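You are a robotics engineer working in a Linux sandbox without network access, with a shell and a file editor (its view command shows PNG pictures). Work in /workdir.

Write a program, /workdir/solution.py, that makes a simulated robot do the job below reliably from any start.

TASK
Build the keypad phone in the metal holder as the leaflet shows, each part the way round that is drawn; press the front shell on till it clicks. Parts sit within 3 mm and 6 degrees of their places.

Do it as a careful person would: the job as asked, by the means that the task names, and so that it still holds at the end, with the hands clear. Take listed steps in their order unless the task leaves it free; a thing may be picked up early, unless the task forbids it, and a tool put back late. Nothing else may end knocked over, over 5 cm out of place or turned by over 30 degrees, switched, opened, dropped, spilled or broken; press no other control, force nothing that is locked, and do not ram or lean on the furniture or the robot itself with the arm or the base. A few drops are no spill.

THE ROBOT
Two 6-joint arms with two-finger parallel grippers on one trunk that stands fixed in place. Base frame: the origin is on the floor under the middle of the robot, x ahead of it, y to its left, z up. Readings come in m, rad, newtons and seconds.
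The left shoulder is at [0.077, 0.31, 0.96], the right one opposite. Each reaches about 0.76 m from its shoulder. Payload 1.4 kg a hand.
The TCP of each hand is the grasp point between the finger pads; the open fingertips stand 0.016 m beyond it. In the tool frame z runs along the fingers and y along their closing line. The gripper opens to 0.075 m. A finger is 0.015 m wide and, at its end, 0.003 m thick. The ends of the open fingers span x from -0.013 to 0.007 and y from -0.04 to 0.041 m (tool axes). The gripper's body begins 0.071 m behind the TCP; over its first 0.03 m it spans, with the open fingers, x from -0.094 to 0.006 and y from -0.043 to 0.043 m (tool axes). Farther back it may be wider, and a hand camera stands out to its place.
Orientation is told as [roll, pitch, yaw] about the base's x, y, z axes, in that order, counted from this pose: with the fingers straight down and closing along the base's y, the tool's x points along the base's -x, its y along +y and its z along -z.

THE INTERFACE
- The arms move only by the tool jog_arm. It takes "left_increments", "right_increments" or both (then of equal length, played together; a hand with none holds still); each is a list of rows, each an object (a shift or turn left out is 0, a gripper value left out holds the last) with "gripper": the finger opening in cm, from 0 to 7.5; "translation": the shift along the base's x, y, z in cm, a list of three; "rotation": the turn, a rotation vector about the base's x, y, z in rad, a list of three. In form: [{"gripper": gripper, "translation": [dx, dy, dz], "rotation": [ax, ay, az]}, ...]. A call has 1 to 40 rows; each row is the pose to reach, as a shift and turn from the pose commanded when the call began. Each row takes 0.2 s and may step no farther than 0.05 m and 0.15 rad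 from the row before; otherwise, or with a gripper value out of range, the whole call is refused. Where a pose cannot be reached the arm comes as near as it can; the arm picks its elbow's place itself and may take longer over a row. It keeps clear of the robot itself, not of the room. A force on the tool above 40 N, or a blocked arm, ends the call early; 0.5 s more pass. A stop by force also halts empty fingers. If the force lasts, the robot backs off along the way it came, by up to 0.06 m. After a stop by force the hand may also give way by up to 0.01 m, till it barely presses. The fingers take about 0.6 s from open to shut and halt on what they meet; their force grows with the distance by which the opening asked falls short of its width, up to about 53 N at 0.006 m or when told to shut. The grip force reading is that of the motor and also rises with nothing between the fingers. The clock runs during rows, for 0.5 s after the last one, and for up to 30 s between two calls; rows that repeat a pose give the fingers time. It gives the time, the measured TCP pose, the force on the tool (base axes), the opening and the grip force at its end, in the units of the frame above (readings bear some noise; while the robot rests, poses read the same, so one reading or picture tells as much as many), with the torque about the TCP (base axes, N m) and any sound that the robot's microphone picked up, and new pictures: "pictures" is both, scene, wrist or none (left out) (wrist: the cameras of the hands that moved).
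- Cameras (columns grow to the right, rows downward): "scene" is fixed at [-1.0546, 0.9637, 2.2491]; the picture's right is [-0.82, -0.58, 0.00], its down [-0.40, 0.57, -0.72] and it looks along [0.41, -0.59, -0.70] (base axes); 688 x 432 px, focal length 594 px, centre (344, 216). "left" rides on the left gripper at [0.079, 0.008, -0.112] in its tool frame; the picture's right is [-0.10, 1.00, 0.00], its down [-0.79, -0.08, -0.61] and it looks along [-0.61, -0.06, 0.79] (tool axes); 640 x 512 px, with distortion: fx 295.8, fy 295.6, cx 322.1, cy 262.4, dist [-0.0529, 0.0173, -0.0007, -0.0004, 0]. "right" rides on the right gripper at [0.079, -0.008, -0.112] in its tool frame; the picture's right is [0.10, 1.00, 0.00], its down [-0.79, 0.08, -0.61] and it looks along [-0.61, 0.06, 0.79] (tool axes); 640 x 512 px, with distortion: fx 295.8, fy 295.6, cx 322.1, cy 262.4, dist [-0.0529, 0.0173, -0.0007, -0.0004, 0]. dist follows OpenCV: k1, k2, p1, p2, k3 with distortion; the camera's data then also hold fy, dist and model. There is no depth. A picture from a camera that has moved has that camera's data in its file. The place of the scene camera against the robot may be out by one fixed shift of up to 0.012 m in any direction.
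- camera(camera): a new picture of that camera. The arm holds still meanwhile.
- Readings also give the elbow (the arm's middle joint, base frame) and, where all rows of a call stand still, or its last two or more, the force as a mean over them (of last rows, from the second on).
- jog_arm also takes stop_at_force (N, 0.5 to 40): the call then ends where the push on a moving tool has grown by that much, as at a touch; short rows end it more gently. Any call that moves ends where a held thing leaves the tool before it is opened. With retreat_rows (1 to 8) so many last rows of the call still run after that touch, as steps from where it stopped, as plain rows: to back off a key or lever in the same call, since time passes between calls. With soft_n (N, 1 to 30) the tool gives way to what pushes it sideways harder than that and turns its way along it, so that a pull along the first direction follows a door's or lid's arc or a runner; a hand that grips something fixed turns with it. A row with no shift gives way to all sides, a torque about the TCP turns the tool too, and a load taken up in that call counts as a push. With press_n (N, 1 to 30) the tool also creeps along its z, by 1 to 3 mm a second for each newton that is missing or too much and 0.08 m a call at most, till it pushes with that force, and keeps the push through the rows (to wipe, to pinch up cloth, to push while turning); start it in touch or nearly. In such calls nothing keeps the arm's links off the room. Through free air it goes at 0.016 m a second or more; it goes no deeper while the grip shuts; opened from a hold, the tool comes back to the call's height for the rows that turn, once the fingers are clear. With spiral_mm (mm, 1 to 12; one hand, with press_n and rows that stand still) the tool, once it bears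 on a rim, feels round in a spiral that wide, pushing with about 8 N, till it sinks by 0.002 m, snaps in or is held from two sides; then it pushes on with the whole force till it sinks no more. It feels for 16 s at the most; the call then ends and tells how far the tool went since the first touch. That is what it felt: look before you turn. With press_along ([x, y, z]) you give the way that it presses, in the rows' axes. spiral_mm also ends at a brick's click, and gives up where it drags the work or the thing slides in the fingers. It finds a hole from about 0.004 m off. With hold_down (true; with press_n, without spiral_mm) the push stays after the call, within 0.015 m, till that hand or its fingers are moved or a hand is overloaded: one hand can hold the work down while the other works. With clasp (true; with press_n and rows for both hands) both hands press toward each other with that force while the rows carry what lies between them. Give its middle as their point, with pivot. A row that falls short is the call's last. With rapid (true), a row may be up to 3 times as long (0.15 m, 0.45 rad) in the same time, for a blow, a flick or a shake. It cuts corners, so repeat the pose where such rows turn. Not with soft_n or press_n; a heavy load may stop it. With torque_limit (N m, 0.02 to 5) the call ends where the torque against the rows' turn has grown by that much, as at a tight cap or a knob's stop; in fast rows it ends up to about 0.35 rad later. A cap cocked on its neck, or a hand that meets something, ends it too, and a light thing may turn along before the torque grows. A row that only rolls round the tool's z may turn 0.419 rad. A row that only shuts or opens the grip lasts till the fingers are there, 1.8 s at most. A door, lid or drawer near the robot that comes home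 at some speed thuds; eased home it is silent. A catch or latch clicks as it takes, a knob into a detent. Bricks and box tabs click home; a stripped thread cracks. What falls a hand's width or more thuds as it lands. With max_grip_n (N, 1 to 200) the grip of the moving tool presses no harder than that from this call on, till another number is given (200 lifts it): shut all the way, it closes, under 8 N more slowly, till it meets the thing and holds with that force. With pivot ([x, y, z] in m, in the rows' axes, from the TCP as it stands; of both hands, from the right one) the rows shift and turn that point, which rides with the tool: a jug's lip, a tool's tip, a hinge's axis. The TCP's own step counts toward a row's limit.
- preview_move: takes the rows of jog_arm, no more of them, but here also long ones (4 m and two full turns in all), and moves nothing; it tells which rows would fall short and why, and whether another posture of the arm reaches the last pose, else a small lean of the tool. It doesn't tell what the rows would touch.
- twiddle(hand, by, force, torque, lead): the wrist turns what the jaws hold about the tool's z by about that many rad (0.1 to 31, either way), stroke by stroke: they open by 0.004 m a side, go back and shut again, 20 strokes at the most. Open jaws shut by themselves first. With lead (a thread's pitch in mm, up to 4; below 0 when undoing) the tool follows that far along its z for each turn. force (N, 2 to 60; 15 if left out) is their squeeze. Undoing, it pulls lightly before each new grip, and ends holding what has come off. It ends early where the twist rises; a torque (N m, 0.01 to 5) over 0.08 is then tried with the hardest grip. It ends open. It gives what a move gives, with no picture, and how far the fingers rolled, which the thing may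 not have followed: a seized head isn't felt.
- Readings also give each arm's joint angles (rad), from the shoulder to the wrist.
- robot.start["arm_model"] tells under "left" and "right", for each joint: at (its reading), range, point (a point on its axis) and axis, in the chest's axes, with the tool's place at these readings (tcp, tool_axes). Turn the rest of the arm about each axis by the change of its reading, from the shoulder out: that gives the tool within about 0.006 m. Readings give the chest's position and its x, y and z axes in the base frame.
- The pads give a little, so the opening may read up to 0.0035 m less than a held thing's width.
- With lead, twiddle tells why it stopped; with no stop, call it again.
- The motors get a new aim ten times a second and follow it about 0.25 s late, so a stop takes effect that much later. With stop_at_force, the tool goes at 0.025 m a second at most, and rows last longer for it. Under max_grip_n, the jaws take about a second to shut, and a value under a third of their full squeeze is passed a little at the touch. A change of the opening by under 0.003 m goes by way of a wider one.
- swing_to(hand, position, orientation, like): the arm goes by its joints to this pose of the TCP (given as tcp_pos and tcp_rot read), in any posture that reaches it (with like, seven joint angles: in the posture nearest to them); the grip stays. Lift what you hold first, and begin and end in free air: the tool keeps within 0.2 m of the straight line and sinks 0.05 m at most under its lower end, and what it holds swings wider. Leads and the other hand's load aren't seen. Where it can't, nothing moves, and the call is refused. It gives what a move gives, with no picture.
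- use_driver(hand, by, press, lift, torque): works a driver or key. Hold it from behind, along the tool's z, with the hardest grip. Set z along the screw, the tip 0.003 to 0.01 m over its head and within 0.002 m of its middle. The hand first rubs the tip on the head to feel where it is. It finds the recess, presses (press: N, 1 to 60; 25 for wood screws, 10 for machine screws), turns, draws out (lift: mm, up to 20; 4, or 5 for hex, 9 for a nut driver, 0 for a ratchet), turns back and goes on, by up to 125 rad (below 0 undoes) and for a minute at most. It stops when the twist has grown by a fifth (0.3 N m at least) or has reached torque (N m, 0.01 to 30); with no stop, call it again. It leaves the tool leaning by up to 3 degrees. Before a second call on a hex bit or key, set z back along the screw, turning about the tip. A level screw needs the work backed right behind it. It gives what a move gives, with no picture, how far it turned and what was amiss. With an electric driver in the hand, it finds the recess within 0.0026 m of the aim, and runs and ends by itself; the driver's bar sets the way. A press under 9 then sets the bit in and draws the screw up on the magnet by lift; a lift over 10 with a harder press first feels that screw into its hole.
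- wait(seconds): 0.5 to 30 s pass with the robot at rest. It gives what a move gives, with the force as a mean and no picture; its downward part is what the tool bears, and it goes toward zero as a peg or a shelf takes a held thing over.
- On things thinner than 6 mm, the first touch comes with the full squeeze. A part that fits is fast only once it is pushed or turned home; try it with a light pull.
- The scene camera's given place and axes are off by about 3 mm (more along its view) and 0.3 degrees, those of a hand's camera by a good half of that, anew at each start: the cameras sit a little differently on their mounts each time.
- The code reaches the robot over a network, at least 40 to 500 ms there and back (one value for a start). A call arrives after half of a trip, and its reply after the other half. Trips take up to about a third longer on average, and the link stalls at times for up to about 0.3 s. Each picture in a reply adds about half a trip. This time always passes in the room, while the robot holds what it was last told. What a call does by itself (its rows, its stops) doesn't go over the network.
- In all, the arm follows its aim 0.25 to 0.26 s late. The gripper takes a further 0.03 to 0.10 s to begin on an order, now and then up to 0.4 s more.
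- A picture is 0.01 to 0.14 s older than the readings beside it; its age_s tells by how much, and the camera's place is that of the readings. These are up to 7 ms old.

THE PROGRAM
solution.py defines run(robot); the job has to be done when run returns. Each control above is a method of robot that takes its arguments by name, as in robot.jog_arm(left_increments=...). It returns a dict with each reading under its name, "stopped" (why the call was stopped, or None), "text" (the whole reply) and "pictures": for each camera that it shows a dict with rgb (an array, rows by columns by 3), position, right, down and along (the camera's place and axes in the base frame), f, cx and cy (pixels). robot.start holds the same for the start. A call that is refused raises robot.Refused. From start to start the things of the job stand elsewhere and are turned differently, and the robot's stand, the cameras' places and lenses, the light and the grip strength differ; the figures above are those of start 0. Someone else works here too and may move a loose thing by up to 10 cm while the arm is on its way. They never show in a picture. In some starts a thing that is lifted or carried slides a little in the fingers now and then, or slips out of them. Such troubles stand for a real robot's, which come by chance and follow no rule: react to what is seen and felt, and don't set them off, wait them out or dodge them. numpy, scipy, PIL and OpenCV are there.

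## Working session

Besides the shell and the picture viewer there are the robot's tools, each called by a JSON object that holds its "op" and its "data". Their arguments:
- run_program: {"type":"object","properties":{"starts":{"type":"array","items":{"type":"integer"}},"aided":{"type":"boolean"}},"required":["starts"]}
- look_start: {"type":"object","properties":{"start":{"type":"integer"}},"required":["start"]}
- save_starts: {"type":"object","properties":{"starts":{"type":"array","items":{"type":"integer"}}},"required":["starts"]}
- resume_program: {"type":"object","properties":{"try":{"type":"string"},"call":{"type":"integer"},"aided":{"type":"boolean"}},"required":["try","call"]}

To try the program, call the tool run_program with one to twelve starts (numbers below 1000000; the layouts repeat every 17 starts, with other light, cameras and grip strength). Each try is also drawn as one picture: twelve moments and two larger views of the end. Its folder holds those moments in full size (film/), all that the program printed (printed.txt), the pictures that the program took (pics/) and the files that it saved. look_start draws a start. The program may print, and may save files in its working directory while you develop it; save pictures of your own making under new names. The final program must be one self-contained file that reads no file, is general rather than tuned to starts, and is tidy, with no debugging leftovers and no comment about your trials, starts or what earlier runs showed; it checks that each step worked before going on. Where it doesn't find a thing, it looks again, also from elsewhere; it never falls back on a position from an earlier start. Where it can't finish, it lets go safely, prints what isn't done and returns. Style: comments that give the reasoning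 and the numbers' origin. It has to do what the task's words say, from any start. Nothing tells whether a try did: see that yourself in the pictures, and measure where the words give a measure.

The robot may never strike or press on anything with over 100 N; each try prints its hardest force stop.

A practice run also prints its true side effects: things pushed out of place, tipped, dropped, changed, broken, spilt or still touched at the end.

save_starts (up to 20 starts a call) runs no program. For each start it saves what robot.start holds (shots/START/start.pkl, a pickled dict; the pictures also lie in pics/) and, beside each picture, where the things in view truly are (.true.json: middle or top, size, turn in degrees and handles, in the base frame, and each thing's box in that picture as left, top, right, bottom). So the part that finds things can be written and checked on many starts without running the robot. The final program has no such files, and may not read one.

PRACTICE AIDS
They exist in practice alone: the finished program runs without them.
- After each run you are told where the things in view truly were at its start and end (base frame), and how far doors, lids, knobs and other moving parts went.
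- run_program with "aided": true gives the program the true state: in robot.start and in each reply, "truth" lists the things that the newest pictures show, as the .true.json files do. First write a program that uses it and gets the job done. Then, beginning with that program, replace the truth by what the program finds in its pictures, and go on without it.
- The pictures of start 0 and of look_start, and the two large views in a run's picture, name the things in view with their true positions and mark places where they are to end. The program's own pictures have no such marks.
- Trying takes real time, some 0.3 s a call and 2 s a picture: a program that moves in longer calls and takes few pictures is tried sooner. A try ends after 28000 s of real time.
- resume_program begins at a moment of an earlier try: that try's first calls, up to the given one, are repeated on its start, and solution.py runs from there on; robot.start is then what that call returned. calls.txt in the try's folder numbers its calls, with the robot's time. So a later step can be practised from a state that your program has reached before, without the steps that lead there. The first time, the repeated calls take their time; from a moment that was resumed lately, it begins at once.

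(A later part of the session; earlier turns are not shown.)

```bash
cd /workdir; cat src/g_job.py dev/addon.py dev/replay.py dev/x_glide.py; ls runs
```

```text
# --------------------------------------------------------------------------
# The job.
# --------------------------------------------------------------------------

GRIP_FORCE = 15          # N; the parts weigh a few grams
MOVED = spread(4, 1.5, 3, 7)             # how far a thing that was nudged is sought around its place
SLID = np.diag([2.5, 0.3, 2.5, 0.03, 0.12, 0.03]) ** 2   # how a part can slide between the pads (tool axes)


class Setback(Failure):
    """A step went wrong in a way that another try can mend."""


def lay_out():
    """The holder, the mats, and the parts in the leaflet's order."""
    fixed = (0.1, 0.05)
    holder = Thing('holder', holder_shape(), PLATE, fixed)
    rear = Part('rear shell', rear_shape(), holder, (0, 0, 0), 4,
                [(0.6,), (1.4,), (6, 53, 50, 12), (6, -53, 50, 12)], lying=(6, 10))
    board = Part('main board', board_shape(), rear, (0, 0, 8.7), 3.5, [(-3,), (0.3,)])
    battery = Part('battery', battery_shape(), rear, (0, -24.05, 1.2), 3, [(2.9,), (3.6,)])
    torch = Part('torch', torch_shape(), rear, (0, 48.15, 1.2), 3, [(2.9,), (3.6,)])
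    speaker = Part('loudspeaker', speaker_shape(), rear, (0, 14.1, 1.2), 3, [(2.9,), (3.6,)])
    motor = Part('motor', motor_shape(), rear, (9.5, 32.1, 1.2), 3, [(2.9,), (3.6,)])
    lens = Part('rear camera', lens_shape(), rear, (-9.5, 32.1, 1.2), 3, [(2.9,), (3.6,)])
    earpiece = Part('earpiece', earpiece_shape(), board, (0, 49.5, 1.25), 2, [(1.9,), (0.8,)])
    display = Part('display', display_shape(), board, (0, 20.3, 1.25), 2, [(0.8,), (1.9,)])
    keypad = Part('keypad', keypad_shape(), board, (0, -29, 1.25), 2, [(0.8,), (1.9,)])
    front = Part('front shell', front_shape(), rear, (0, 0, 4), 9, [(6,), (8.6,)], height=MAT + 2, lying=(5, 4))
    mats = []
    for name, length, homes in (
            ('left mat', 270, {rear: (50, -65), battery: (-45, -90), speaker: (-45, -10), lens: (-45, 45),
                               motor: (-45, 100), torch: (40, 60)}),
            ('right mat', 290, {board: (-50, -80), display: (45, -100), earpiece: (45, -25), keypad: (45, 55),
                                front: (-50, 75)})):
        stands = [(*home, *(0.7 * part.shape.size[[1, 0] if part in (speaker, torch) else [0, 1]]))
                  for part, home in homes.items() if part is not front]
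        mats.append(Thing(name, mat_shape(length, stands), TABLE, fixed))
        for part, home in homes.items():
            part.home = mats[-1], flat(*home, STAND - TABLE)
    crosswise = [flat(yaw=side * angle * DEGREE) for side in (-1, 1) for angle in (90, 78, 102, 66, 114)]
    rear.rests = [(holder, turn) for turn in crosswise]
    for part, stand in ((battery, battery), (display, display), (front, board), (board, board), (keypad, keypad)):
        part.rests = [(stand.home[0], stand.home[1] @ turn) for turn in crosswise]
    return holder, mats, [rear, battery, torch, speaker, motor, lens, board, earpiece, display, keypad, front]


class Job:
    def __init__(self, robot):
        self.robot = robot
        self.holder, self.mats, self.parts = lay_out()
        # Large things are sought first: they explain edges that small ones might be taken for.
        by_size = sorted(self.parts, key=lambda part: -norm(part.shape.size))
        self.world = World(robot, [self.holder] + by_size[:3] + self.mats + by_size[3:])
        self.planner = Planner(self.world)
        self.busy = list(self.world.arms)        # the arms that are not parked

    def park(self, arm):
        arm.go(hand_pose(280, -430 * arm.chain.mirror, 920), look=False)
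        self.busy.remove(arm)

    def go(self, arm, goal, opening=None):
        """Moves one arm, with the other out of its way, and looks."""
        for other in [other for other in self.busy if other is not arm]:
            self.park(other)
        self.busy = [arm]
        arm.go(goal, opening)
        self.look(arm)
        self.note('go', twist(inv(arm.tool()[0]) @ goal)[:3] @ goal[:3, :3].T * -1)  #D

    def note(self, *words):  #D
        np.set_printoptions(precision=2, suppress=True, linewidth=200)  #D
        print(f'[{self.robot.n} {self.world.arm.reply["time"]:.0f}s {self.world.arm.side[0]}]', *words, '|', ' '.join(f'{t.name[:6]}:{t.fit.share:.2f}/{t.fit.cost:.0f}' for t in self.world.things if t.fit))  #D
#D
    def look(self, arm):
        self.world.look(arm)
        if arm.opening > 8 and not any(part.hand is arm for part in self.parts):
            self.world.calibrate()

    # ---- finding ----

    def view(self, point, distance, arm=None):
        """Looks at a point along the fingers, from a distance; False if no arm gets there."""
        arms = [arm] if arm else sorted(self.world.arms, key=lambda arm: norm(point[:2] - arm.chain.points[0, :2]))
        for arm, lean in itertools.product(arms, LEANS):
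            outward = point[:2] - arm.chain.points[0, :2]
            goal = hand_pose(*point, 0.6 * math.atan2(outward[1], outward[0]), lean) @ flat(z=-distance)
            joints = arm.chain.inverse(goal)
            if arm.chain.slack(joints) > 0.1 and joints[2] > 0.6 and arm.is_clear(goal):
                self.go(arm, goal, 75)
                return True
        return False

    def is_free(self, thing, pose):
        """Whether a thing that is sought can lie at a pose."""
        if thing in self.mats:
            return self.holder.known and (pose[1, 3] > self.world.pose(self.holder)[1, 3]) == (thing is self.mats[0])
        return not any(norm((self.world.pose(other) - pose)[:2, 3]) < 5 for other in self.parts
                       if other.known and other.fit and norm(other.shape.size) < 30)

    def notice(self):
        """Seeks all that is still unknown in the newest picture."""
        for thing in self.world.things:
            if not thing.known and self.world.seek(thing, functools.partial(self.is_free, thing)):
                self.note('found', thing.name, self.world.pose(thing)[:3, 3], round(yaw_of(self.world.pose(thing)) / DEGREE, 1), round(tilt_of(self.world.pose(thing)) / DEGREE, 1), thing.fit.shares)  #D
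                if thing in self.mats and self.world.pose(thing)[0, 1] < 0:
                    self.world.turn(thing, math.pi)

    def find(self, thing, around):
        """Looks over the bench, outward from a point, from high up and then from nearer."""
        grid = [np.array([x, y, STAND]) for x in (270, 380, 490, 590) for y in range(-280, 321, 150)]
        grid.sort(key=lambda point: norm(point - around))
        views = [(around, 130), (around, 65)] + [(point, 130) for point in grid[:4]]
        views += [(point, 65) for point in grid[:6]] + [(point, 110) for point in grid[4:]]
        for point, distance in views:
            if not thing.known and self.view(point, distance):
                self.notice()
        if not thing.known:
            raise Failure(f'the {thing.name} is nowhere to be seen')

    def survey(self):
        """Each arm learns its errors at the holder, then looks over its mat."""
        self.find(self.holder, np.array([430, 30, STAND]))
        for arm in sorted(self.world.arms, key=lambda arm: arm not in self.busy):
            for ahead, aside in ((0, 0), (-70, 140), (50, 140)):
                if self.view(self.world.pose(self.holder)[:3, 3] + [ahead, -aside * arm.chain.mirror, 0], 130, arm):
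                    self.notice()

    # ---- moving a part ----

    def lying(self, part):
        """A loose part's pose. A tilt within the fit's errors is taken for none."""
        pose = self.world.pose(part)
        return levelled(pose) if tilt_of(pose) < 3 * DEGREE else pose

    def confirm(self, part):
        """Makes sure that the newest picture shows a loose part where it is thought to be."""
        if not part.fit and not self.world.track(part, MOVED):
            part.known = False
            self.notice()
            raise Setback(f'the {part.name} is not where it was')

    def confirm_held(self, part):
        """Makes sure that the part is in the hand, and measures it anew if it has slid."""
        if part.hand.opening < 0.5 * min(part.shape.size[:2]):
            raise Setback(f'the {part.name} has slipped out')
        if not part.fit or part.fit.cost > 14:
            into_part = adjoint(inv(part.estimate.value))
            if not self.world.track(part, into_part @ SLID @ into_part.T):
                raise Setback(f'the {part.name} is not to be seen in the fingers')
            self.note('slid', twist(inv(self.grip.pose) @ inv(part.estimate.value)))  #D

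    def pick(self, part, move):
        arm, grip, world = move.arm, move.grip, self.world
        self.grip = grip  #D
        opening = min(75, grip.width + 2 * move.gap)
        planned = self.lying(part)
        self.go(arm, raised(planned @ grip.pose, 50), max(opening, 40))
        self.confirm(part)
        if np.abs(mapped(planned, part.shape.corners) - mapped(self.lying(part), part.shape.corners)).max() > 8:
            raise Setback(f'the {part.name} has moved')

        def miss():
            """Where the fingertips are, from where they should be (the grip's heading and up)."""
            goal = self.lying(part) @ grip.pose
            return (mapped(arm.tool()[0], FINGERTIP) - mapped(goal, FINGERTIP)) @ flat(yaw=yaw_of(goal))[:3, :3]

        hover = part.shape.size[2] - grip.tip + 3 + 60 * tilt_of(self.lying(part))
        self.go(arm, raised(self.lying(part) @ grip.pose, hover + 6), opening)
        for _ in range(4):
            self.confirm(part)
            self.go(arm, raised(self.lying(part) @ grip.pose, hover))
            self.note('hover', miss())  #D
            if abs(miss()[0]) < 1.2 and abs(miss()[1]) < 0.25 * move.gap + 0.3:
                break
        for _ in range(4):
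            self.confirm(part)
            if miss()[2] > 0.35:
                arm.sink(miss()[2])
                self.look(arm)
            elif miss()[2] < -0.6 or norm(miss()[:2]) > 2:
                self.go(arm, self.lying(part) @ grip.pose)
            else:
                break
            self.note('down', miss())  #D
        else:
            if abs(miss()[2]) > 0.9:
                raise Setback(f'the fingers do not get down around the {part.name}')
        world.hand_over(part, arm)
        arm.grip(0, max_grip_n=GRIP_FORCE)
        self.note('shut', round(arm.opening, 2), grip.width, arm.reply[arm.side + '_finger_force'])  #D
        if not grip.width - 4.5 < arm.opening < grip.width + 2.5:
            raise Setback(f'the fingers did not close on the {part.name}')
        world.centre(part, grip.pose)
        before = part.estimate.value  #D
        arm.follow(arm.rise(22), look=True)
        self.look(arm)
        self.confirm_held(part)
        self.note('lifted', round(arm.opening, 2), twist(inv(grip.pose) @ inv(part.estimate.value)), twist(inv(before) @ part.estimate.value))  #D

    def offsets(self, part, base, place):
        """Where the corners of the part's underside are, from their places."""
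        corners = part.shape.corners
        return mapped(inv(self.world.pose(base) @ place) @ self.world.pose(part), corners) - corners

    def put(self, part, move):
        arm, world = move.arm, self.world

        def approach(height):
            self.go(arm, raised(world.pose(move.base) @ move.place @ inv(part.estimate.value), height))
            self.confirm_held(part)

        def miss():
            offsets = self.offsets(part, move.base, move.place)
            return norm(offsets[:, :2], axis=1).max(), offsets[:, 2].mean()

        seating = move.seating
        hover = (part.entry if seating else 0) + 2
        approach(hover + 16)
        approach(hover + 4)
        for attempt in range(9):
            approach(hover)
            self.note('hover', self.offsets(part, move.base, move.place).mean(0), np.array(miss()), np.sqrt(np.diag(world.kalman.doubt(world.relative(world.locate(move.base), part)[1]))[:3]))  #D
            if miss()[0] > (0.45 + 0.06 * attempt if seating else 2):
                continue
            for _ in range(2):
                arm.sink(miss()[1] + 0.7)
                self.look(arm)
                self.confirm_held(part)
                self.note('sunk', self.offsets(part, move.base, move.place).mean(0), np.array(miss()), arm.reply[arm.side + '_ft_force'])  #D
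                if miss()[1] < 0.4:
                    break
            if miss()[1] < 1.0 and miss()[0] < (1.0 if seating else 3):
                break
        else:
            raise Setback(f'the {part.name} does not go into its place')
        world.hand_over(part, None)
        arm.grip(max(arm.opening, move.grip.width) + 3.2)
        world.kalman.loosen(part.estimate, spread(0.5, 0.6, 2, 1.5))
        world.kalman.loosen(move.base.estimate, spread(0.1, 0.02, 0.02, 0.1))
        arm.follow(arm.rise(25), look=True)
        self.look(arm)

    def check_seat(self, part, move):
        """Looks at a part that was put in from a second side: one view cannot tell high from near."""
        self.view(self.world.pose(part)[:3, 3], 45, move.arm)
        self.confirm(part)
        offsets = self.offsets(part, move.base, move.place)
        self.note('seat', part.name, offsets.mean(0), norm(offsets[:, :2], axis=1).max().round(2), offsets[:, 2])  #D
        if norm(offsets[:, :2], axis=1).max() > 1.6 or offsets[:, 2].max() > 1.8:
            raise Setback(f'the {part.name} is not down in its seat')
        part.installed = True

    def let_go(self, part):
        """After a setback: puts down what is still held, and raises the hand."""
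        arm = self.world.arm
        if part.hand:
            self.world.hand_over(part, None)
            self.world.kalman.loosen(part.estimate, MOVED)
            arm.grip(arm.opening + 4)
        arm.follow(arm.rise(30), look=True)
        self.look(arm)

    def install(self, part):
        for _ in range(8):
            try:
                mat, home = part.home
                self.find(part, self.world.pose(part)[:3, 3] if part.estimate.value[2, 3] else
                          (self.world.pose(mat) @ home)[:3, 3])
                if part.name == 'motor' and mat.known:       # it is round, but laid out square to its mat
                    self.world.turn(part, yaw_of(inv(self.world.pose(part)) @ self.world.pose(mat)))
                move = self.planner.plan(part, self.lying(part))
                self.note('PLAN', part.name, move.arm.side, 'lean', round(move.grip.lean / DEGREE), 'tip', move.grip.tip, 'width', move.grip.width, 'gap', move.gap, 'to', move.base.name, round(yaw_of(move.place) / DEGREE), 'yaw', round(move.arm.chain.heading(self.lying(part) @ move.grip.pose)[1] / DEGREE), 'cost', round(move.cost, 1))  #D
                self.pick(part, move)
                self.put(part, move)
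                if move.seating:
                    return self.check_seat(part, move)
            except (Setback, Stopped) as setback:
                print(f'Trying again: {setback}.')
                self.let_go(part)
        raise Failure(f'the {part.name} could not be fitted')


def run(robot):
    job = Job(robot)
    job.survey()
    for part in job.parts:
        job.install(part)
    for arm in list(job.busy):
        job.park(arm)


# ---- development only ----
import pickle, sys, time, traceback
class Recorder:
    def __init__(s, robot):
        s.robot = robot; s.start = robot.start; s.Refused = robot.Refused; s.n = 0; s.f = open('log.pkl', 'wb'); s.dump('start', {}, robot.start)
    def dump(s, name, k, r):
        r = dict(r); r['pictures'] = {h: {a: b for a, b in p.items() if a != 'rgb'} for h, p in r.get('pictures', {}).items()}
        pickle.dump((s.n, name, k, r, time.time()), s.f); s.f.flush()
    def __getattr__(s, name):
        def call(**k):
            r = getattr(s.robot, name)(**k); s.n += 1; s.dump(name, k, r); return r
        return call
_run = run
def run(robot):
    t = time.time(); out = sys.stdout
    class Tee:
        def __init__(s): s.f = open('notes.txt', 'w'); s.skip = False
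        def write(s, text):
            s.f.write(text); s.f.flush()
            if text.startswith('[') and text.endswith(']'): s.skip = True
            if not s.skip: out.write(text)
            if text.endswith('\n'): s.skip = False
        def flush(s): pass
    sys.stdout = Tee()
    try: _run(Recorder(robot))
    except Exception: print(traceback.format_exc()[-700:])
    finally: sys.stdout = out
    print('real seconds', round(time.time() - t))
import pickle, glob, json, sys, time, cv2, numpy as np
sys.path.insert(0,'/workdir/dev')
np.set_printoptions(precision=2,suppress=True,linewidth=190)
def read_log(run):
    d=glob.glob(f'/workdir/runs/{run}')[0]; L=[]
    with open(d+'/log.pkl','rb') as f:
        while True:
            try: L.append(pickle.load(f))
            except EOFError: break
    return d,L
class End(BaseException): pass
class Replay:
    class Refused(Exception): pass
    def __init__(s,run):
        s.d,s.L=read_log(run); s.n=0; s.files={}
        for h in('left','right','scene'):
            F=sorted(glob.glob(f'{s.d}/pics/*_{h}.png'),key=lambda f:int(f.split('/')[-1].split('_')[0]))
            for l,f in zip([l for l in s.L if h in l[3]['pictures']],F): s.files[l[0],h]=f
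        s.start=s.reply(0)
    def reply(s,n):
        k,name,kw,r,t=s.L[n]; r=dict(r)
        r['pictures']={h:dict(p,rgb=cv2.imread(s.files[k,h])[:,:,::-1].copy()) for h,p in r['pictures'].items()}
        return r
    def __getattr__(s,name):
        if name.startswith('_'): raise AttributeError(name)
        def call(**k):
            s.n+=1
            if s.n>=len(s.L): raise End('log ends')
            kk=s.L[s.n][2]
            if s.L[s.n][1]!=name or set(kk)!=set(k): raise End(f'diverged at {s.n}: {set(kk)} vs {set(k)}')
            return s.reply(s.n)
        return call
NAMES={'rear shell':'rear shell','small battery':'battery','loudspeaker':'loudspeaker','rear camera':'rear camera','vibration motor':'motor','torch module':'torch','main board':'main board','display module':'display','earpiece':'earpiece','keypad':'keypad','front shell':'front shell'}
def truth(start):
    T={}
    for f in glob.glob(f'/workdir/shots/{start%17}/pics/*.true.json'):
        for t in json.load(open(f))['things']:
            if t['name'] in NAMES: T[NAMES[t['name']]]=t
    return T
def overlay(world,scale=2,things=None):
    from dbg import mapped,inv
    pic=world.picture; im=cv2.resize(pic.rgb.astype(np.uint8),None,fx=scale,fy=scale,interpolation=cv2.INTER_CUBIC)
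    cam=inv(world.arm.camera()[0])
    for t in things or world.things:
        if not t.known: continue
        pose=cam@world.pose(t); shown=world.visibility(t,pose)(pose)
        if not len(shown): continue
        for i,p in zip(shown,pic.project(mapped(pose,t.shape.points[shown]))):
            c=(255,255,0) if t.fit is None else (0,255,0) if i in t.fit.found else (255,0,255)
            u=np.round((p+.5)*scale-.5).astype(int); im[u[1],u[0]]=c
            if scale>1: im[u[1]:u[1]+2,u[0]:u[0]+2]=c
    return im
def save(f,im): cv2.imwrite(f,np.ascontiguousarray(im[:,:,::-1]))
def tile(ims,c):
    h=max(i.shape[0] for i in ims); w=max(i.shape[1] for i in ims); r=(len(ims)+c-1)//c
    M=np.zeros((h*r,w*c,3),np.uint8)
    for k,i in enumerate(ims): M[(k//c)*h:(k//c)*h+i.shape[0],(k%c)*w:(k%c)*w+i.shape[1]]=i
    return M

def run(robot):
    job = Job(robot); w = job.world; left, right = w.arms; arm = right
    job.view(np.array([430, -80, STAND]), 130, arm); job.notice()
    job.view(np.array([400, -130, STAND]), 100, arm); job.notice()
    job.go(arm, hand_pose(440, -100, 808, 0, 0.25)); job.notice()
    q0 = arm.joints(arm.command); log = []; sk = arm.sinking(arm.reading); e = np.eye(6)
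    def go(tag, qs, look=True):
        arm.follow([arm.chain.forward(q0 + q)[0] for q in qs], look=look)
        if look:
            w.kalman.loosen(arm.wobble, WOBBLE); job.look(arm)
        log.append((tag, arm.reading, arm.tool()[0]))
    ease = [1, 1, .72, .5, .32, .19, .1, .04, .01, 0]
    slow = [1, 1] + list(np.linspace(1, 0.12, 14)[1:]) + [.07, .035, .01, 0]
    P = {'A': [s * (-15 * sk - .014 * e[0]) for s in [.5] + ease],
         'B': [s * (-15 * sk - .014 * e[0]) for s in [.5] + slow],
         'C': [s * (-15 * sk - .014 * e[0] - .016 * e[4] - .014 * e[5]) for s in [.5] + ease],
         'D': [-15 * sk - .014 * e[0] * s for s in (1, 1, .6, .3, .12, .04, 0)] + [-15 * sk * s for s in (.75, .5, .3, .15, .05, 0)]}
    for k in range(9):
        for name, rows in P.items():
            go(name, rows)
            go(name + 's', [4 * sk * s for s in (.3, .55, .75, .88, .96, 1)])
    pickle.dump(log, open('glide.pkl', 'wb'))
002_start1
003_start13
004_start13
005_start15
006_start15
007_start15
008_start0
008_start16
008_start4
008_start8
009_start1
010_start12
010_start9
011_start12
011_start9
012_start15
012_start22
```

```bash
cd /workdir; ls runs/010_start12 runs/010_start12/film; cat runs/010_start12/notes.txt | cut -c1-220 | head -120
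```

```text
runs/010_start12:
calls.txt
film
film.png
log.pkl
pics
printed.txt
solution.py

runs/010_start12/film:
00_0s.png
01_26s.png
02_52s.png
03_85s.png
04_108s.png
05_138s.png
06_172s.png
07_214s.png
08_269s.png
09_354s.png
10_441s.png
11_531s.pngcat: runs/010_start12/notes.txt: No such file or directory
```

View /workdir/start0/pics/000_scene.png

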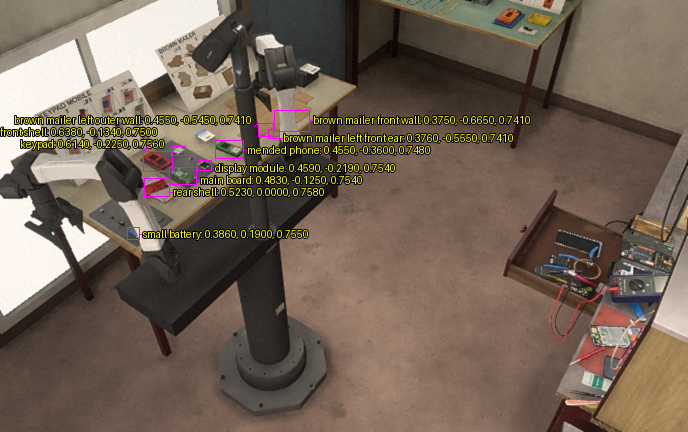

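```bash
cd /workdir; cat runs/010_start12/printed.txt | cut -c1-170 | head -150
```

```text
[3 10s l] go [-1.66 -1.66 -2.63] | 
[3 10s l] found front shell [546.54  22.6  745.22] 108.3 4.5 {'outline': np.float64(0.9621212121212122), 'screen window': np.float64(0.65625), 'key window': np.float64(0.
[3 10s l] found rear shell [392.9   76.93 753.05] -46.5 1.2 {'outline': np.float64(0.9206349206349206), 'rim': np.float64(1.0), 'pockets': np.float64(0.9074074074074074)}
[3 10s l] found main board [335.43 -51.11 752.69] -85.0 1.1 {'outline': np.float64(0.8166666666666667), 'shield': np.float64(0.9821428571428571), 'dots': np.float64(0.962
[3 10s l] found display [ 323.65 -146.86  753.06] 94.9 0.8 {'outline': np.float64(1.0), 'screen': np.float64(1.0), 'flex': np.float64(1.0)} | front :0.88/2 rear s:0.95/1 
[3 10s l] found torch [448.84 199.84 753.03] 4.8 0.3 {'outline': np.float64(1.0), 'mark': np.float64(0.9583333333333334)} | front :0.88/2 rear s:0.95/1 main b:0.93/1 disp
[3 10s l] found motor [383.49 -47.02 754.48] 0.5 0.3 {'outline': np.float64(0.7), 'mark': np.float64(0.6666666666666666)} | front :0.88/2 rear s:0.95/1 main b:0.93/1 disp
[3 10s l] found earpiece [ 398.53 -142.66  750.79] 95.6 0.8 {'outline': np.float64(0.75), 'mark': np.float64(0.75)} | front :0.88/2 rear s:0.95/1 main b:0.93/1 displa:1.0
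[5 17s l] go [ 1.52 -0.77  0.11] | front :0.90/0 rear s:0.82/3 main b:0.92/3 displa:1.00/2 earpie:0.91/0
[7 23s l] go [3.4  4.35 0.74] | front :0.89/1 rear s:0.84/5 main b:0.96/1 displa:0.88/0 torch:0.98/0 motor:0.77/2
[7 23s l] found holder [403.31  75.47 750.  ] -88.2 0.0 {'outline': np.float64(0.96), 'strip': np.float64(1.0), 'screws': np.float64(0.8125)} | holder:0.94/0 front :0.89/
[7 23s l] found right mat [413.06 -89.33 740.  ] 91.6 0.0 {'outline': np.float64(0.9775280898876404)} | holder:0.94/0 front :0.89/1 rear s:0.84/5 main b:0.96/1 right :0.9
[9 29s l] go [-0.28  0.27 -0.58] | holder:0.96/3 front :0.94/1 rear s:0.92/1 main b:0.96/0 right :1.00/0 displa:0.83/0 torch:0.98/0 motor:0.59/1
[9 29s l] found rear camera [446.28 286.08 753.4 ] 1.3 0.5 {'outline': np.float64(1.0), 'mark': np.float64(1.0)} | holder:0.96/3 front :0.94/1 rear s:0.92/1 main b:0.96/0
[11 35s l] go [-2.57 -2.81 -0.18] | holder:0.90/7 front :1.00/2 rear s:0.80/0 main b:0.89/1 right :0.83/0 torch:0.77/1
[11 35s l] found left mat [402.75 241.52 740.01] 90.2 0.0 {'outline': np.float64(1.0)} | holder:0.90/7 front :1.00/2 rear s:0.80/0 main b:0.89/1 left m:1.00/2 right :0.83
[11 35s l] found battery [312.9  286.66 752.41] 90.3 0.8 {'outline': np.float64(0.5647058823529412), 'strip': np.float64(1.0)} | holder:0.90/7 front :1.00/2 rear s:0.80/0
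[11 35s l] found loudspeaker [393.04 286.77 751.52] 0.5 0.9 {'outline': np.float64(0.7884615384615384), 'mark': np.float64(1.0)} | holder:0.90/7 front :1.00/2 rear s:0.80
[13 40s l] go [-1.29 -1.39  0.55] | holder:0.96/1 front :0.88/0 rear s:0.97/5 left m:0.94/1 right :1.00/0 loudsp:0.98/1 torch:1.00/0 rear c:0.87/1
[16 52s r] go [-0.17 -7.81 -0.65] | holder:0.92/3 front :0.90/1 rear s:0.88/1 main b:0.98/1 left m:1.00/1 right :1.00/0 batter:0.91/2
[18 57s r] go [1.58 0.61 0.33] | holder:0.95/0 front :0.73/1 rear s:0.68/1 main b:0.93/2 left m:1.00/0 right :0.91/1 displa:0.95/0 motor:0.64/2
[20 61s r] go [0.18 1.01 2.3 ] | holder:0.95/2 front :0.93/2 rear s:0.85/1 main b:0.94/0 left m:1.00/0 right :1.00/0 earpie:1.00/2
[20 61s r] found keypad [ 463.57 -132.16  750.59] -90.0 0.2 {'outline': np.float64(1.0), 'keys': np.float64(0.9523809523809523), 'green key': np.float64(0.444444444444444
[27 61s r] PLAN rear shell right lean 15 tip 0.6 width 52.0 gap 4.5 to holder 0 yaw 39 cost 0.8 | holder:0.95/2 front :0.93/2 rear s:0.85/1 main b:0.94/0 left m:1.00/0 ri
[28 66s r] go [-0.12 -0.63 -0.31] | holder:0.93/1 front :0.82/0 rear s:0.77/2 left m:0.97/1 batter:0.87/8 loudsp:1.00/1
[29 69s r] go [-1.68  0.13 -2.48] | holder:0.91/2 front :0.65/2 rear s:0.79/1 left m:1.00/1 batter:0.96/5 loudsp:1.00/0
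[30 72s r] go [0.92 0.24 1.47] | holder:0.89/2 front :0.69/3 rear s:0.78/3 left m:1.00/0 batter:1.00/1 loudsp:0.86/0 torch:0.75/0
[30 72s r] hover [-0.97  0.45  7.35] | holder:0.89/2 front :0.69/3 rear s:0.78/3 left m:1.00/0 batter:1.00/1 loudsp:0.86/0 torch:0.75/0
[31 74s r] down [0.17 0.16 0.44] | front :0.69/7 rear s:0.78/16 left m:1.00/0 batter:0.98/11 loudsp:0.81/2
[32 76s r] down [-0.45  0.09  0.32] | holder:0.92/8 front :0.71/2 rear s:0.80/16 left m:0.95/0 batter:1.00/1 loudsp:0.81/0
[33 78s r] shut 51.6 52.0 11.9 | holder:0.92/8 front :0.71/2 rear s:0.80/16 left m:0.95/0 batter:1.00/1 loudsp:0.81/0
[34 80s r] lifted 51.6 [-0.01 -0.11  0.36  0.    0.01 -0.  ] [-0.16  0.46  0.69  0.01  0.   -0.  ] | holder:0.96/11 front :0.69/1 rear s:0.81/12 left m:1.00/1 batter:0.91
[35 85s r] go [ 1.01 -0.13 -1.88] | holder:0.96/1 front :0.85/0 rear s:0.81/7 main b:0.92/1 left m:1.00/2 right :1.00/1 keypad:0.75/3 torch:0.71/0 rear c:0.69/0
[36 88s r] go [ 1.59 -0.2   1.17] | holder:0.95/3 front :0.85/1 rear s:0.87/4 main b:0.92/0 left m:1.00/1 right :1.00/1 keypad:0.89/1 torch:0.71/0
[37 90s r] go [-0.03  0.67 -0.75] | holder:0.95/1 front :0.90/0 rear s:0.92/3 main b:0.98/1 left m:1.00/0 right :1.00/0 keypad:0.91/1 torch:0.73/0
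[37 90s r] hover [-0.65 -0.2   5.38] [0.98 5.38] [0.13 0.17 0.18] | holder:0.95/1 front :0.90/0 rear s:0.92/3 main b:0.98/1 left m:1.00/0 right :1.00/0 keypad:0.91/1 torc
[38 93s r] go [ 0.03 -0.6  -0.38] | holder:0.93/3 front :0.89/1 rear s:0.90/2 main b:0.90/0 left m:1.00/1 right :1.00/1 keypad:0.93/1 torch:0.73/0
[38 93s r] hover [ 0.63 -0.16  5.71] [0.95 5.71] [0.12 0.16 0.17] | holder:0.93/3 front :0.89/1 rear s:0.90/2 main b:0.90/0 left m:1.00/1 right :1.00/1 keypad:0.93/1 torc
[39 96s r] go [-0.29 -0.66 -1.03] | holder:0.92/1 front :0.88/1 rear s:0.92/1 main b:0.92/0 left m:0.96/0 right :1.00/0 keypad:0.92/0 torch:0.71/0
[39 96s r] hover [ 0.74 -0.34  5.04] [1.27 5.04] [0.12 0.15 0.16] | holder:0.92/1 front :0.88/1 rear s:0.92/1 main b:0.92/0 left m:0.96/0 right :1.00/0 keypad:0.92/0 torc
[40 98s r] go [0.78 0.96 2.55] | holder:0.92/0 front :0.84/0 rear s:0.90/2 main b:0.96/0 left m:0.96/0 right :1.00/0 keypad:0.93/0 torch:0.71/0
[40 98s r] hover [-0.99  0.68  8.62] [1.48 8.62] [0.12 0.15 0.16] | holder:0.92/0 front :0.84/0 rear s:0.90/2 main b:0.96/0 left m:0.96/0 right :1.00/0 keypad:0.93/0 torc
[41 101s r] go [-0.35  0.25 -1.25] | holder:0.94/1 front :0.92/0 rear s:0.93/1 main b:0.96/0 left m:0.96/0 right :1.00/0 keypad:0.92/1 torch:0.70/0
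[41 101s r] hover [-0.21 -0.34  4.8 ] [0.42 4.8 ] [0.12 0.15 0.16] | holder:0.94/1 front :0.92/0 rear s:0.93/1 main b:0.96/0 left m:0.96/0 right :1.00/0 keypad:0.92/1 tor
[42 103s r] sunk [-0.4  -0.34  1.83] [0.56 1.83] [0.9, 0.4, 0.8] | holder:0.91/0 front :1.00/0 rear s:0.93/1 main b:0.96/0 left m:0.92/0 right :1.00/0 keypad:0.91/0 torch
[43 106s r] sunk [-0.39 -0.3   1.69] [0.52 1.69] [0.1, -0.1, 2.3] | holder:0.94/2 front :0.96/0 rear s:0.93/1 main b:0.93/0 left m:0.92/0 right :1.00/0 keypad:0.91/0 torc
[44 108s r] go [-1.01  0.32  0.06] | holder:0.93/1 front :0.86/0 rear s:0.95/1 main b:0.94/0 left m:1.00/0 right :1.00/0 keypad:0.92/0 torch:0.70/0
[44 108s r] hover [-0.26 -1.09  6.09] [1.35 6.09] [0.11 0.14 0.15] | holder:0.93/1 front :0.86/0 rear s:0.95/1 main b:0.94/0 left m:1.00/0 right :1.00/0 keypad:0.92/0 tor
[45 111s r] go [ 0.45 -1.18 -0.58] | holder:0.93/0 front :0.84/0 rear s:0.93/1 main b:0.92/0 left m:1.00/0 right :1.00/0 keypad:0.88/0 torch:0.73/0
[45 111s r] hover [1.27 0.38 5.45] [1.64 5.45] [0.11 0.14 0.15] | holder:0.93/0 front :0.84/0 rear s:0.93/1 main b:0.92/0 left m:1.00/0 right :1.00/0 keypad:0.88/0 torch:
[46 114s r] go [0.64 0.02 0.75] | holder:0.92/1 front :0.85/0 rear s:0.90/1 main b:0.96/0 left m:1.00/0 right :1.00/0 keypad:0.92/0 torch:0.73/0
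[46 114s r] hover [-0.08  0.66  6.78] [0.69 6.78] [0.11 0.14 0.14] | holder:0.92/1 front :0.85/0 rear s:0.90/1 main b:0.96/0 left m:1.00/0 right :1.00/0 keypad:0.92/0 tor
[47 116s r] sunk [-1.77  0.44  2.93] [1.92 2.93] [0.0, 0.1, 1.4] | holder:0.94/1 front :0.91/0 rear s:0.95/1 main b:0.95/0 left m:0.92/0 right :1.00/0 torch:0.68/0
[48 118s r] sunk [-1.18  0.51  2.07] [1.32 2.07] [-1.6, -2.3, 2.7] | holder:0.94/1 front :0.98/0 rear s:0.92/1 main b:0.95/0 left m:0.92/0 right :1.00/0 torch:0.71/0 rear
[49 121s r] go [-0.23  1.   -0.33] | holder:0.94/2 front :0.92/0 rear s:0.95/1 main b:0.96/0 left m:1.00/0 right :1.00/0 torch:0.71/0
[49 121s r] hover [-0.94 -0.35  5.69] [1.07 5.69] [0.11 0.14 0.14] | holder:0.94/2 front :0.92/0 rear s:0.95/1 main b:0.96/0 left m:1.00/0 right :1.00/0 torch:0.71/0
Trying again: the rear shell does not go into its place.
[56 124s r] PLAN rear shell right lean 15 tip 0.6 width 52.0 gap 4.5 to holder 0 yaw 0 cost 0.6 | holder:0.97/4 front :0.88/0 rear s:0.92/10 main b:0.89/0 left m:1.00/0 r
[57 128s r] go [ 1.33 -0.71  2.29] | holder:0.95/1 front :0.90/0 rear s:0.95/3 main b:0.89/1 left m:1.00/0 right :1.00/0 keypad:0.80/4 torch:0.79/0
[58 131s r] go [-0.67  0.05 -1.58] | holder:0.92/2 front :0.80/0 rear s:0.96/2 main b:0.90/0 left m:1.00/1 right :1.00/0 keypad:0.89/1 torch:0.71/0
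[59 134s r] go [0.96 0.41 1.55] | holder:0.94/2 front :0.85/0 rear s:0.97/1 main b:0.94/1 left m:0.96/0 right :1.00/0 keypad:0.93/0 torch:0.71/1
[59 134s r] hover [-0.97 -0.37  7.6 ] | holder:0.94/2 front :0.85/0 rear s:0.97/1 main b:0.94/1 left m:0.96/0 right :1.00/0 keypad:0.93/0 torch:0.71/1
[60 136s r] down [-0.02 -0.33 -0.01] | holder:0.92/0 front :0.93/0 rear s:0.92/2 main b:0.96/0 left m:0.88/0 right :1.00/0 torch:0.71/0
[61 138s r] shut 51.4 52.0 14.6 | holder:0.92/0 front :0.93/0 rear s:0.92/2 main b:0.96/0 left m:0.88/0 right :1.00/0 torch:0.71/0
[62 139s r] lifted 51.4 [ 0.04 -0.07 -0.06 -0.    0.   -0.  ] [-0.07  0.09 -0.05  0.   -0.   -0.  ] | holder:0.96/9 front :0.80/1 rear s:0.86/1 main b:0.89/0 left m:1.00/
[63 142s r] go [-0.22 -1.88 -3.42] | holder:0.97/17 front :0.87/1 rear s:0.85/0 main b:0.90/0 left m:1.00/0 right :1.00/1 keypad:0.76/0 torch:0.79/0
[64 145s r] go [ 1.49 -0.45 -0.4 ] | holder:0.95/1 front :0.81/0 rear s:0.88/0 main b:0.92/0 left m:0.97/0 right :1.00/0 keypad:0.89/0 torch:0.71/0
[65 147s r] go [-0.01  0.96  1.35] | holder:0.95/11 front :0.89/1 rear s:0.85/0 main b:0.96/1 left m:0.96/0 right :1.00/0 keypad:0.93/0 torch:0.66/0
[65 147s r] hover [-1.01 -0.01  7.33] [1.24 7.33] [0.12 0.16 0.17] | holder:0.95/11 front :0.89/1 rear s:0.85/0 main b:0.96/1 left m:0.96/0 right :1.00/0 keypad:0.93/0 to
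[66 150s r] go [-1.04 -0.91  0.13] | holder:0.95/6 front :0.80/0 rear s:0.87/0 main b:0.90/0 left m:0.96/0 right :1.00/0 keypad:0.94/0 torch:0.75/1
[66 150s r] hover [ 0.97 -1.07  6.11] [1.53 6.11] [0.12 0.15 0.16] | holder:0.95/6 front :0.80/0 rear s:0.87/0 main b:0.90/0 left m:0.96/0 right :1.00/0 keypad:0.94/0 tor
[67 153s r] go [1.49 0.7  0.54] | holder:0.93/1 front :0.80/0 rear s:0.86/0 main b:0.96/0 left m:1.00/0 right :1.00/0 keypad:0.91/0 torch:0.68/0
[67 153s r] hover [-0.72  1.54  6.54] [1.94 6.54] [0.12 0.15 0.16] | holder:0.93/1 front :0.80/0 rear s:0.86/0 main b:0.96/0 left m:1.00/0 right :1.00/0 keypad:0.91/0 tor
[68 155s r] go [ 0.06  0.39 -0.79] | holder:0.95/1 front :0.94/0 rear s:0.91/0 main b:0.94/0 left m:1.00/0 right :1.00/0 keypad:0.93/0 torch:0.71/0
[68 155s r] hover [-0.35  0.02  5.2 ] [0.7 5.2] [0.12 0.15 0.15] | holder:0.95/1 front :0.94/0 rear s:0.91/0 main b:0.94/0 left m:1.00/0 right :1.00/0 keypad:0.93/0 torch
[69 158s r] go [ 0.15  0.13 -0.06] | holder:0.93/0 front :0.87/0 rear s:0.89/0 main b:0.94/0 left m:0.96/0 right :1.00/0 keypad:0.93/0 torch:0.73/0
[69 158s r] hover [-0.17  0.09  5.93] [0.2  5.93] [0.11 0.14 0.15] | holder:0.93/0 front :0.87/0 rear s:0.89/0 main b:0.94/0 left m:0.96/0 right :1.00/0 keypad:0.93/0 tor
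[70 160s r] sunk [ 0.18 -0.35  1.08] [0.41 1.08] [-0.2, -1.6, 0.3] | holder:0.93/1 front :0.95/0 rear s:0.91/0 main b:0.96/0 left m:0.92/0 right :1.00/0 keypad:0.91/0 tor
[71 162s r] sunk [-0.05 -0.22  0.35] [0.23 0.35] [0.1, 0.0, 1.2] | holder:0.92/1 front :0.98/0 rear s:0.89/1 main b:0.93/0 left m:0.92/0 right :1.00/0 torch:0.68/0
[75 170s r] go [-0.79 -0.04  1.63] | holder:0.96/1 front :0.87/0 rear s:0.96/1 main b:0.92/0 left m:0.84/0 right :1.00/0 batter:1.00/0 loudsp:1.00/2
[75 170s r] seat rear shell [ 0.35 -0.15  0.15] 0.45 [0.2  0.17 0.09 0.13] | holder:0.96/1 front :0.87/0 rear s:0.96/1 main b:0.92/0 left m:0.84/0 right :1.00/0 batter:1.
[367 170s r] PLAN battery left lean 10 tip 2.9 width 52.0 gap 4.5 to left mat 66 yaw 90 cost 0.9 | holder:0.96/1 front :0.87/0 rear s:0.96/1 main b:0.92/0 left m:0.84/0 r
[369 209s l] go [-3.57 -1.48 -1.06] | left m:1.00/1 batter:0.95/3 loudsp:1.00/2 rear c:0.96/1
[370 211s l] go [ 0.63  0.26 -0.07] | left m:1.00/1 batter:0.91/1 loudsp:1.00/1 rear c:0.96/1
[371 214s l] go [-0.21 -0.34 -1.22] | left m:1.00/0 batter:0.89/1 loudsp:1.00/1 rear c:0.96/0
[371 214s l] hover [ 0.36 -0.26  5.6 ] | left m:1.00/0 batter:0.89/1 loudsp:1.00/1 rear c:0.96/0
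[372 216s l] down [1.25 0.57 0.64] | left m:0.98/0 batter:0.89/2 loudsp:1.00/2 rear c:0.96/0
[373 218s l] down [ 1.44 -0.92 -0.45] | left m:1.00/0 batter:0.91/1 loudsp:1.00/1 rear c:0.94/0
[374 220s l] shut 51.4 52.0 12.2 | left m:1.00/0 batter:0.91/1 loudsp:1.00/1 rear c:0.94/0
[375 222s l] lifted 51.4 [1.87 0.02 0.28 0.01 0.02 0.  ] [ 0.74  0.09  0.19  0.01 -0.01  0.  ] | left m:1.00/1 batter:0.91/4 loudsp:1.00/3 rear c:0.96/0
[376 230s l] go [ 0.94 -1.92 -0.64] | holder:0.91/1 main b:0.71/2 left m:1.00/0 right :1.00/0 batter:0.83/1 loudsp:1.00/2
[377 232s l] go [-0.36  0.05 -0.34] | holder:0.91/0 main b:0.65/2 left m:1.00/0 right :1.00/0 batter:0.85/0 loudsp:1.00/0
[378 235s l] go [ 0.12  0.99 -0.77] | holder:0.94/1 main b:0.64/2 left m:1.00/0 right :1.00/0 batter:0.89/0 loudsp:1.00/0
[378 235s l] hover [-0.32  0.9   1.18] [0.99 1.18] [0.45 0.31 0.38] | holder:0.94/1 main b:0.64/2 left m:1.00/0 right :1.00/0 batter:0.89/0 loudsp:1.00/0
[379 237s l] sunk [0.18 0.17 0.43] [0.31 0.43] [0.5, 1.0, 1.1] | holder:0.95/0 main b:0.68/1 left m:1.00/0 right :1.00/0 batter:0.86/0 loudsp:1.00/0
[380 239s l] sunk [0.31 0.11 0.33] [0.38 0.33] [-0.3, 0.3, 2.1] | holder:0.89/0 main b:0.69/2 left m:1.00/0 right :1.00/0 batter:0.88/0 loudsp:1.00/0
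[384 242s l] PLAN battery left lean 10 tip 2.9 width 36.0 gap 4.5 to rear shell 0 yaw 66 cost 1.2 | holder:0.93/0 rear s:0.62/1 main b:0.73/4 left m:1.00/0 right :1.00/0 
[385 250s l] go [1.86 0.34 2.41] | left m:0.97/1 batter:1.00/2 loudsp:1.00/0 torch:0.95/0 rear c:0.98/0
[386 252s l] go [-0.86 -0.33 -1.91] | left m:1.00/0 batter:0.92/2 loudsp:0.99/0 torch:1.00/0 rear c:0.94/0
[387 255s l] go [ 0.47 -0.9  -0.04] | left m:1.00/0 batter:0.96/5 loudsp:1.00/2 rear c:0.96/1
[387 255s l] hover [0.6 0.9 6.7] | left m:1.00/0 batter:0.96/5 loudsp:1.00/2 rear c:0.96/1
[388 257s l] down [0.11 1.98 1.  ] | left m:0.95/0 batter:0.86/2 loudsp:1.00/1 rear c:0.90/1
[389 259s l] down [ 0.74  0.9  -0.16] | left m:0.97/0 batter:0.83/2 loudsp:1.00/0 rear c:0.90/0
[390 261s l] shut 35.3 36.0 12.8 | left m:0.97/0 batter:0.83/2 loudsp:1.00/0 rear c:0.90/0
[391 262s l] lifted 35.3 [ 1.58 -0.04  0.09 -0.    0.01  0.  ] [ 0.03  1.07  0.23  0.01 -0.    0.  ] | left m:1.00/1 batter:0.99/10 loudsp:1.00/0 torch:0.95/1 rear c:0.96
[392 269s l] go [1.14 0.69 1.83] | holder:0.98/2 front :1.00/0 rear s:0.89/0 main b:0.89/2 left m:1.00/2 right :1.00/0 batter:0.93/1 keypad:0.63/3 torch:0.71/0 rear c:0.6
[393 272s l] go [-0.99  0.34 -0.59] | holder:0.97/1 front :1.00/0 rear s:0.77/0 main b:0.86/1 left m:0.93/2 right :1.00/0 batter:0.93/1 keypad:0.64/1 torch:0.71/1
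[394 274s l] go [ 0.56  0.07 -1.76] | holder:0.97/0 front :1.00/0 rear s:0.86/0 main b:0.90/1 left m:0.93/2 right :1.00/0 batter:0.93/1 keypad:0.66/1 torch:0.71/0
[394 274s l] hover [-0.16  0.49  3.21] [0.57 3.21] [0.14 0.28 0.31] | holder:0.97/0 front :1.00/0 rear s:0.86/0 main b:0.90/1 left m:0.93/2 right :1.00/0 batter:0.93/1 ke
[395 277s l] go [0.71 0.47 1.83] | holder:0.97/1 front :1.00/0 rear s:0.78/7 main b:0.88/1 left m:0.93/0 right :1.00/0 batter:0.90/0 keypad:0.60/1 torch:0.75/1
[395 277s l] hover [-0.33  0.92  6.88] [0.98 6.88] [0.13 0.27 0.3 ] | holder:0.97/1 front :1.00/0 rear s:0.78/7 main b:0.88/1 left m:0.93/0 right :1.00/0 batter:0.90/0 ke
[396 280s l] go [-0.08 -0.41 -0.79] | holder:0.97/1 front :1.00/0 rear s:0.83/4 main b:0.85/1 left m:0.93/1 right :1.00/0 batter:0.92/0 keypad:0.63/1 torch:0.71/1
[396 280s l] hover [ 0.5  -0.09  4.24] [0.57 4.24] [0.13 0.26 0.28] | holder:0.97/1 front :1.00/0 rear s:0.83/4 main b:0.85/1 left m:0.93/1 right :1.00/0 batter:0.92/0 ke
[397 282s l] go [-0.41  0.04 -0.47] | holder:0.97/1 front :1.00/0 rear s:0.88/8 main b:0.84/1 left m:0.93/1 right :1.00/0 batter:0.92/0 keypad:0.61/1 torch:0.75/1
[397 282s l] hover [ 0.02 -0.44  4.54] [0.47 4.54] [0.12 0.25 0.27] | holder:0.97/1 front :1.00/0 rear s:0.88/8 main b:0.84/1 left m:0.93/1 right :1.00/0 batter:0.92/0 ke
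[398 284s l] sunk [0.33 0.02 1.29] [0.39 1.29] [0.4, 0.4, 1.0] | holder:0.97/2 front :1.00/0 rear s:0.80/3 main b:0.86/2 left m:0.96/1 right :1.00/0 batter:0.92/0 keypad:
[399 287s l] sunk [0.37 0.17 0.35] [0.48 0.35] [0.6, 0.4, 1.8] | holder:0.97/2 front :1.00/0 rear s:0.82/1 main b:0.88/1 left m:0.96/1 right :1.00/0 batter:0.90/0 keypad:
[403 294s l] go [1.52 0.15 1.73] | holder:0.97/2 front :0.95/1 rear s:0.93/5 main b:0.90/1 left m:1.00/0 right :1.00/1 batter:1.00/1 displa:1.00/0 torch:0.98/1 earpie:0.7
[403 294s l] seat battery [ 0.2  -0.08  0.55] 0.22 [ 0.02  1.15  1.09 -0.05] | holder:0.97/2 front :0.95/1 rear s:0.93/5 main b:0.90/1 left m:1.00/0 right :1.00/1 batter:
[405 294s l] PLAN torch left lean 10 tip 2.9 width 7.95 gap 4.5 to rear shell 0 yaw 0 cost 1.3 | holder:0.97/2 front :0.95/1 rear s:0.93/5 main b:0.90/1 left m:1.00/0 rig
[406 301s l] go [-0.44 -0.71 -1.7 ] | holder:0.95/1 front :0.94/1 rear s:1.00/2 left m:0.99/1 right :1.00/0 batter:1.00/3 loudsp:0.98/1 torch:1.00/0 rear c:0.98/0
[407 304s l] go [0.69 0.09 0.95] | holder:0.94/0 front :0.92/3 rear s:0.99/1 left m:0.89/1 batter:1.00/1 loudsp:0.96/1 torch:1.00/0 rear c:0.98/1
[408 307s l] go [0.42 1.77 1.02] | holder:0.93/0 front :0.88/1 rear s:0.99/0 left m:0.98/2 batter:1.00/1 loudsp:0.96/1 torch:0.84/0 rear c:0.98/0
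[408 307s l] hover [-0.41 -1.79  7.63] | holder:0.93/0 front :0.88/1 rear s:0.99/0 left m:0.98/2 batter:1.00/1 loudsp:0.96/1 torch:0.84/0 rear c:0.98/0
[409 310s l] go [ 0.85 -0.25  0.54] | holder:0.94/0 front :0.90/2 rear s:0.99/0 left m:0.97/1 batter:1.00/0 loudsp:0.96/0 torch:0.86/0 rear c:0.98/1
[409 310s l] hover [-0.73  0.25  7.15] | holder:0.94/0 front :0.90/2 rear s:0.99/0 left m:0.97/1 batter:1.00/0 loudsp:0.96/0 torch:0.86/0 rear c:0.98/1
[410 312s l] down [ 0.98  0.35 -0.8 ] | holder:0.88/1 front :0.87/1 rear s:0.97/0 left m:0.97/1 loudsp:0.95/2 torch:0.79/1 rear c:1.00/1
[411 314s l] go [-0.17  0.78  0.15] | holder:0.92/0 front :0.86/1 rear s:0.99/0 left m:0.98/1 loudsp:0.99/1 rear c:1.00/1
[411 314s l] down [ 0.22 -0.81  0.15] | holder:0.92/0 front :0.86/1 rear s:0.99/0 left m:0.98/1 loudsp:0.99/1 rear c:1.00/1
[412 316s l] shut 6.7 7.95 41.5 | holder:0.92/0 front :0.86/1 rear s:0.99/0 left m:0.98/1 loudsp:0.99/1 torch:0.79/0 rear c:1.00/1
[413 318s l] slid [-1.4   0.01  1.83  0.    0.18 -0.  ] | holder:0.94/1 front :0.93/5 rear s:0.98/1 left m:0.87/0 batter:1.00/1 loudsp:0.96/2 torch:0.71/3 rear c:1.00/1
[413 318s l] lifted 6.7 [-1.4   0.01  1.83  0.    0.18 -0.  ] [ 1.45  0.03  1.34  0.   -0.17 -0.  ] | holder:0.94/1 front :0.93/5 rear s:0.98/1 left m:0.87/0 batter:1.00/
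[414 326s l] go [-1.71  0.06 -1.56] | holder:0.94/4 front :0.94/0 rear s:0.96/2 main b:0.83/1 right :1.00/0 batter:0.93/1 torch:0.59/0
[415 328s l] go [-0.36  1.29 -1.52] | holder:0.93/3 front :0.95/1 rear s:0.93/1 main b:0.82/1 batter:0.93/1
[415 328s l] slid [-0.97 -0.02  2.86 -0.    0.09 -0.01] | holder:0.93/3 front :0.95/1 rear s:0.93/1 main b:0.82/1 batter:0.93/1 torch:0.63/1
[416 331s l] go [ 1.56 -1.27  1.31] | holder:0.86/2 front :0.94/0 rear s:0.96/2 main b:0.80/1 right :1.00/0 batter:0.93/1 torch:0.74/1
[416 331s l] hover [1.54 1.57 6.64] [2.27 6.64] [0.96 0.31 1.4 ] | holder:0.86/2 front :0.94/0 rear s:0.96/2 main b:0.80/1 right :1.00/0 batter:0.93/1 torch:0.74/1
[417 334s l] go [-0.19  0.38  0.66] | holder:0.94/3 front :0.98/1 rear s:0.96/1 main b:0.80/1 batter:0.93/0 torch:0.74/0
[417 334s l] hover [-0.38 -0.19  5.76] [0.45 5.76] [0.81 0.27 1.2 ] | holder:0.94/3 front :0.98/1 rear s:0.96/1 main b:0.80/1 batter:0.93/0 torch:0.74/0
[418 336s l] sunk [-0.46 -0.44  3.98] [0.7  3.98] [-0.6, 0.0, 2.2] | holder:0.91/3 front :0.95/1 rear s:0.95/3 main b:0.75/0 batter:0.92/0 torch:0.63/0
[419 338s l] sunk [-0.32 -0.47  3.73] [0.66 3.73] [-0.7, -0.2, 3.7] | holder:0.90/1 front :0.97/2 rear s:0.96/3 main b:0.75/0 batter:0.92/0 torch:0.60/1
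[420 341s l] go [ 1.88 -0.69  1.46] | holder:0.93/4 front :0.95/2 rear s:0.97/2 main b:0.76/3 batter:0.93/1 torch:0.63/1
[420 341s l] hover [0.39 1.9  6.72] [1.97 6.72] [0.62 0.22 0.96] | holder:0.93/4 front :0.95/2 rear s:0.97/2 main b:0.76/3 batter:0.93/1 torch:0.63/1
[421 344s l] go [1.08 1.69 1.39] | holder:0.90/2 front :0.95/4 rear s:0.94/2 main b:0.79/1 batter:0.93/1 torch:0.63/0
[421 344s l] hover [-1.83  1.16  6.5 ] [2.2 6.5] [0.59 0.21 0.91] | holder:0.90/2 front :0.95/4 rear s:0.94/2 main b:0.79/1 batter:0.93/1 torch:0.63/0
[422 346s l] go [-0.96  0.45  0.36] | holder:0.93/4 front :0.95/1 rear s:0.94/3 main b:0.79/1 batter:0.93/1 torch:0.63/0
[422 346s l] hover [-0.25 -1.06  5.24] [1.1  5.24] [0.56 0.2  0.87] | holder:0.93/4 front :0.95/1 rear s:0.94/3 main b:0.79/1 batter:0.93/1 torch:0.63/0
[423 349s l] go [2.46 0.75 1.3 ] | holder:0.90/3 front :0.95/1 rear s:0.93/3 main b:0.76/1 batter:0.93/0 torch:0.74/1
[423 349s l] hover [-0.88  2.64  6.57] [2.81 6.57] [0.53 0.2  0.82] | holder:0.90/3 front :0.95/1 rear s:0.93/3 main b:0.76/1 batter:0.93/0 torch:0.74/1
[424 351s l] go [2.1  1.91 1.45] | holder:0.91/2 front :0.95/1 rear s:0.96/4 main b:0.82/1 batter:0.93/0 torch:0.63/0
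```

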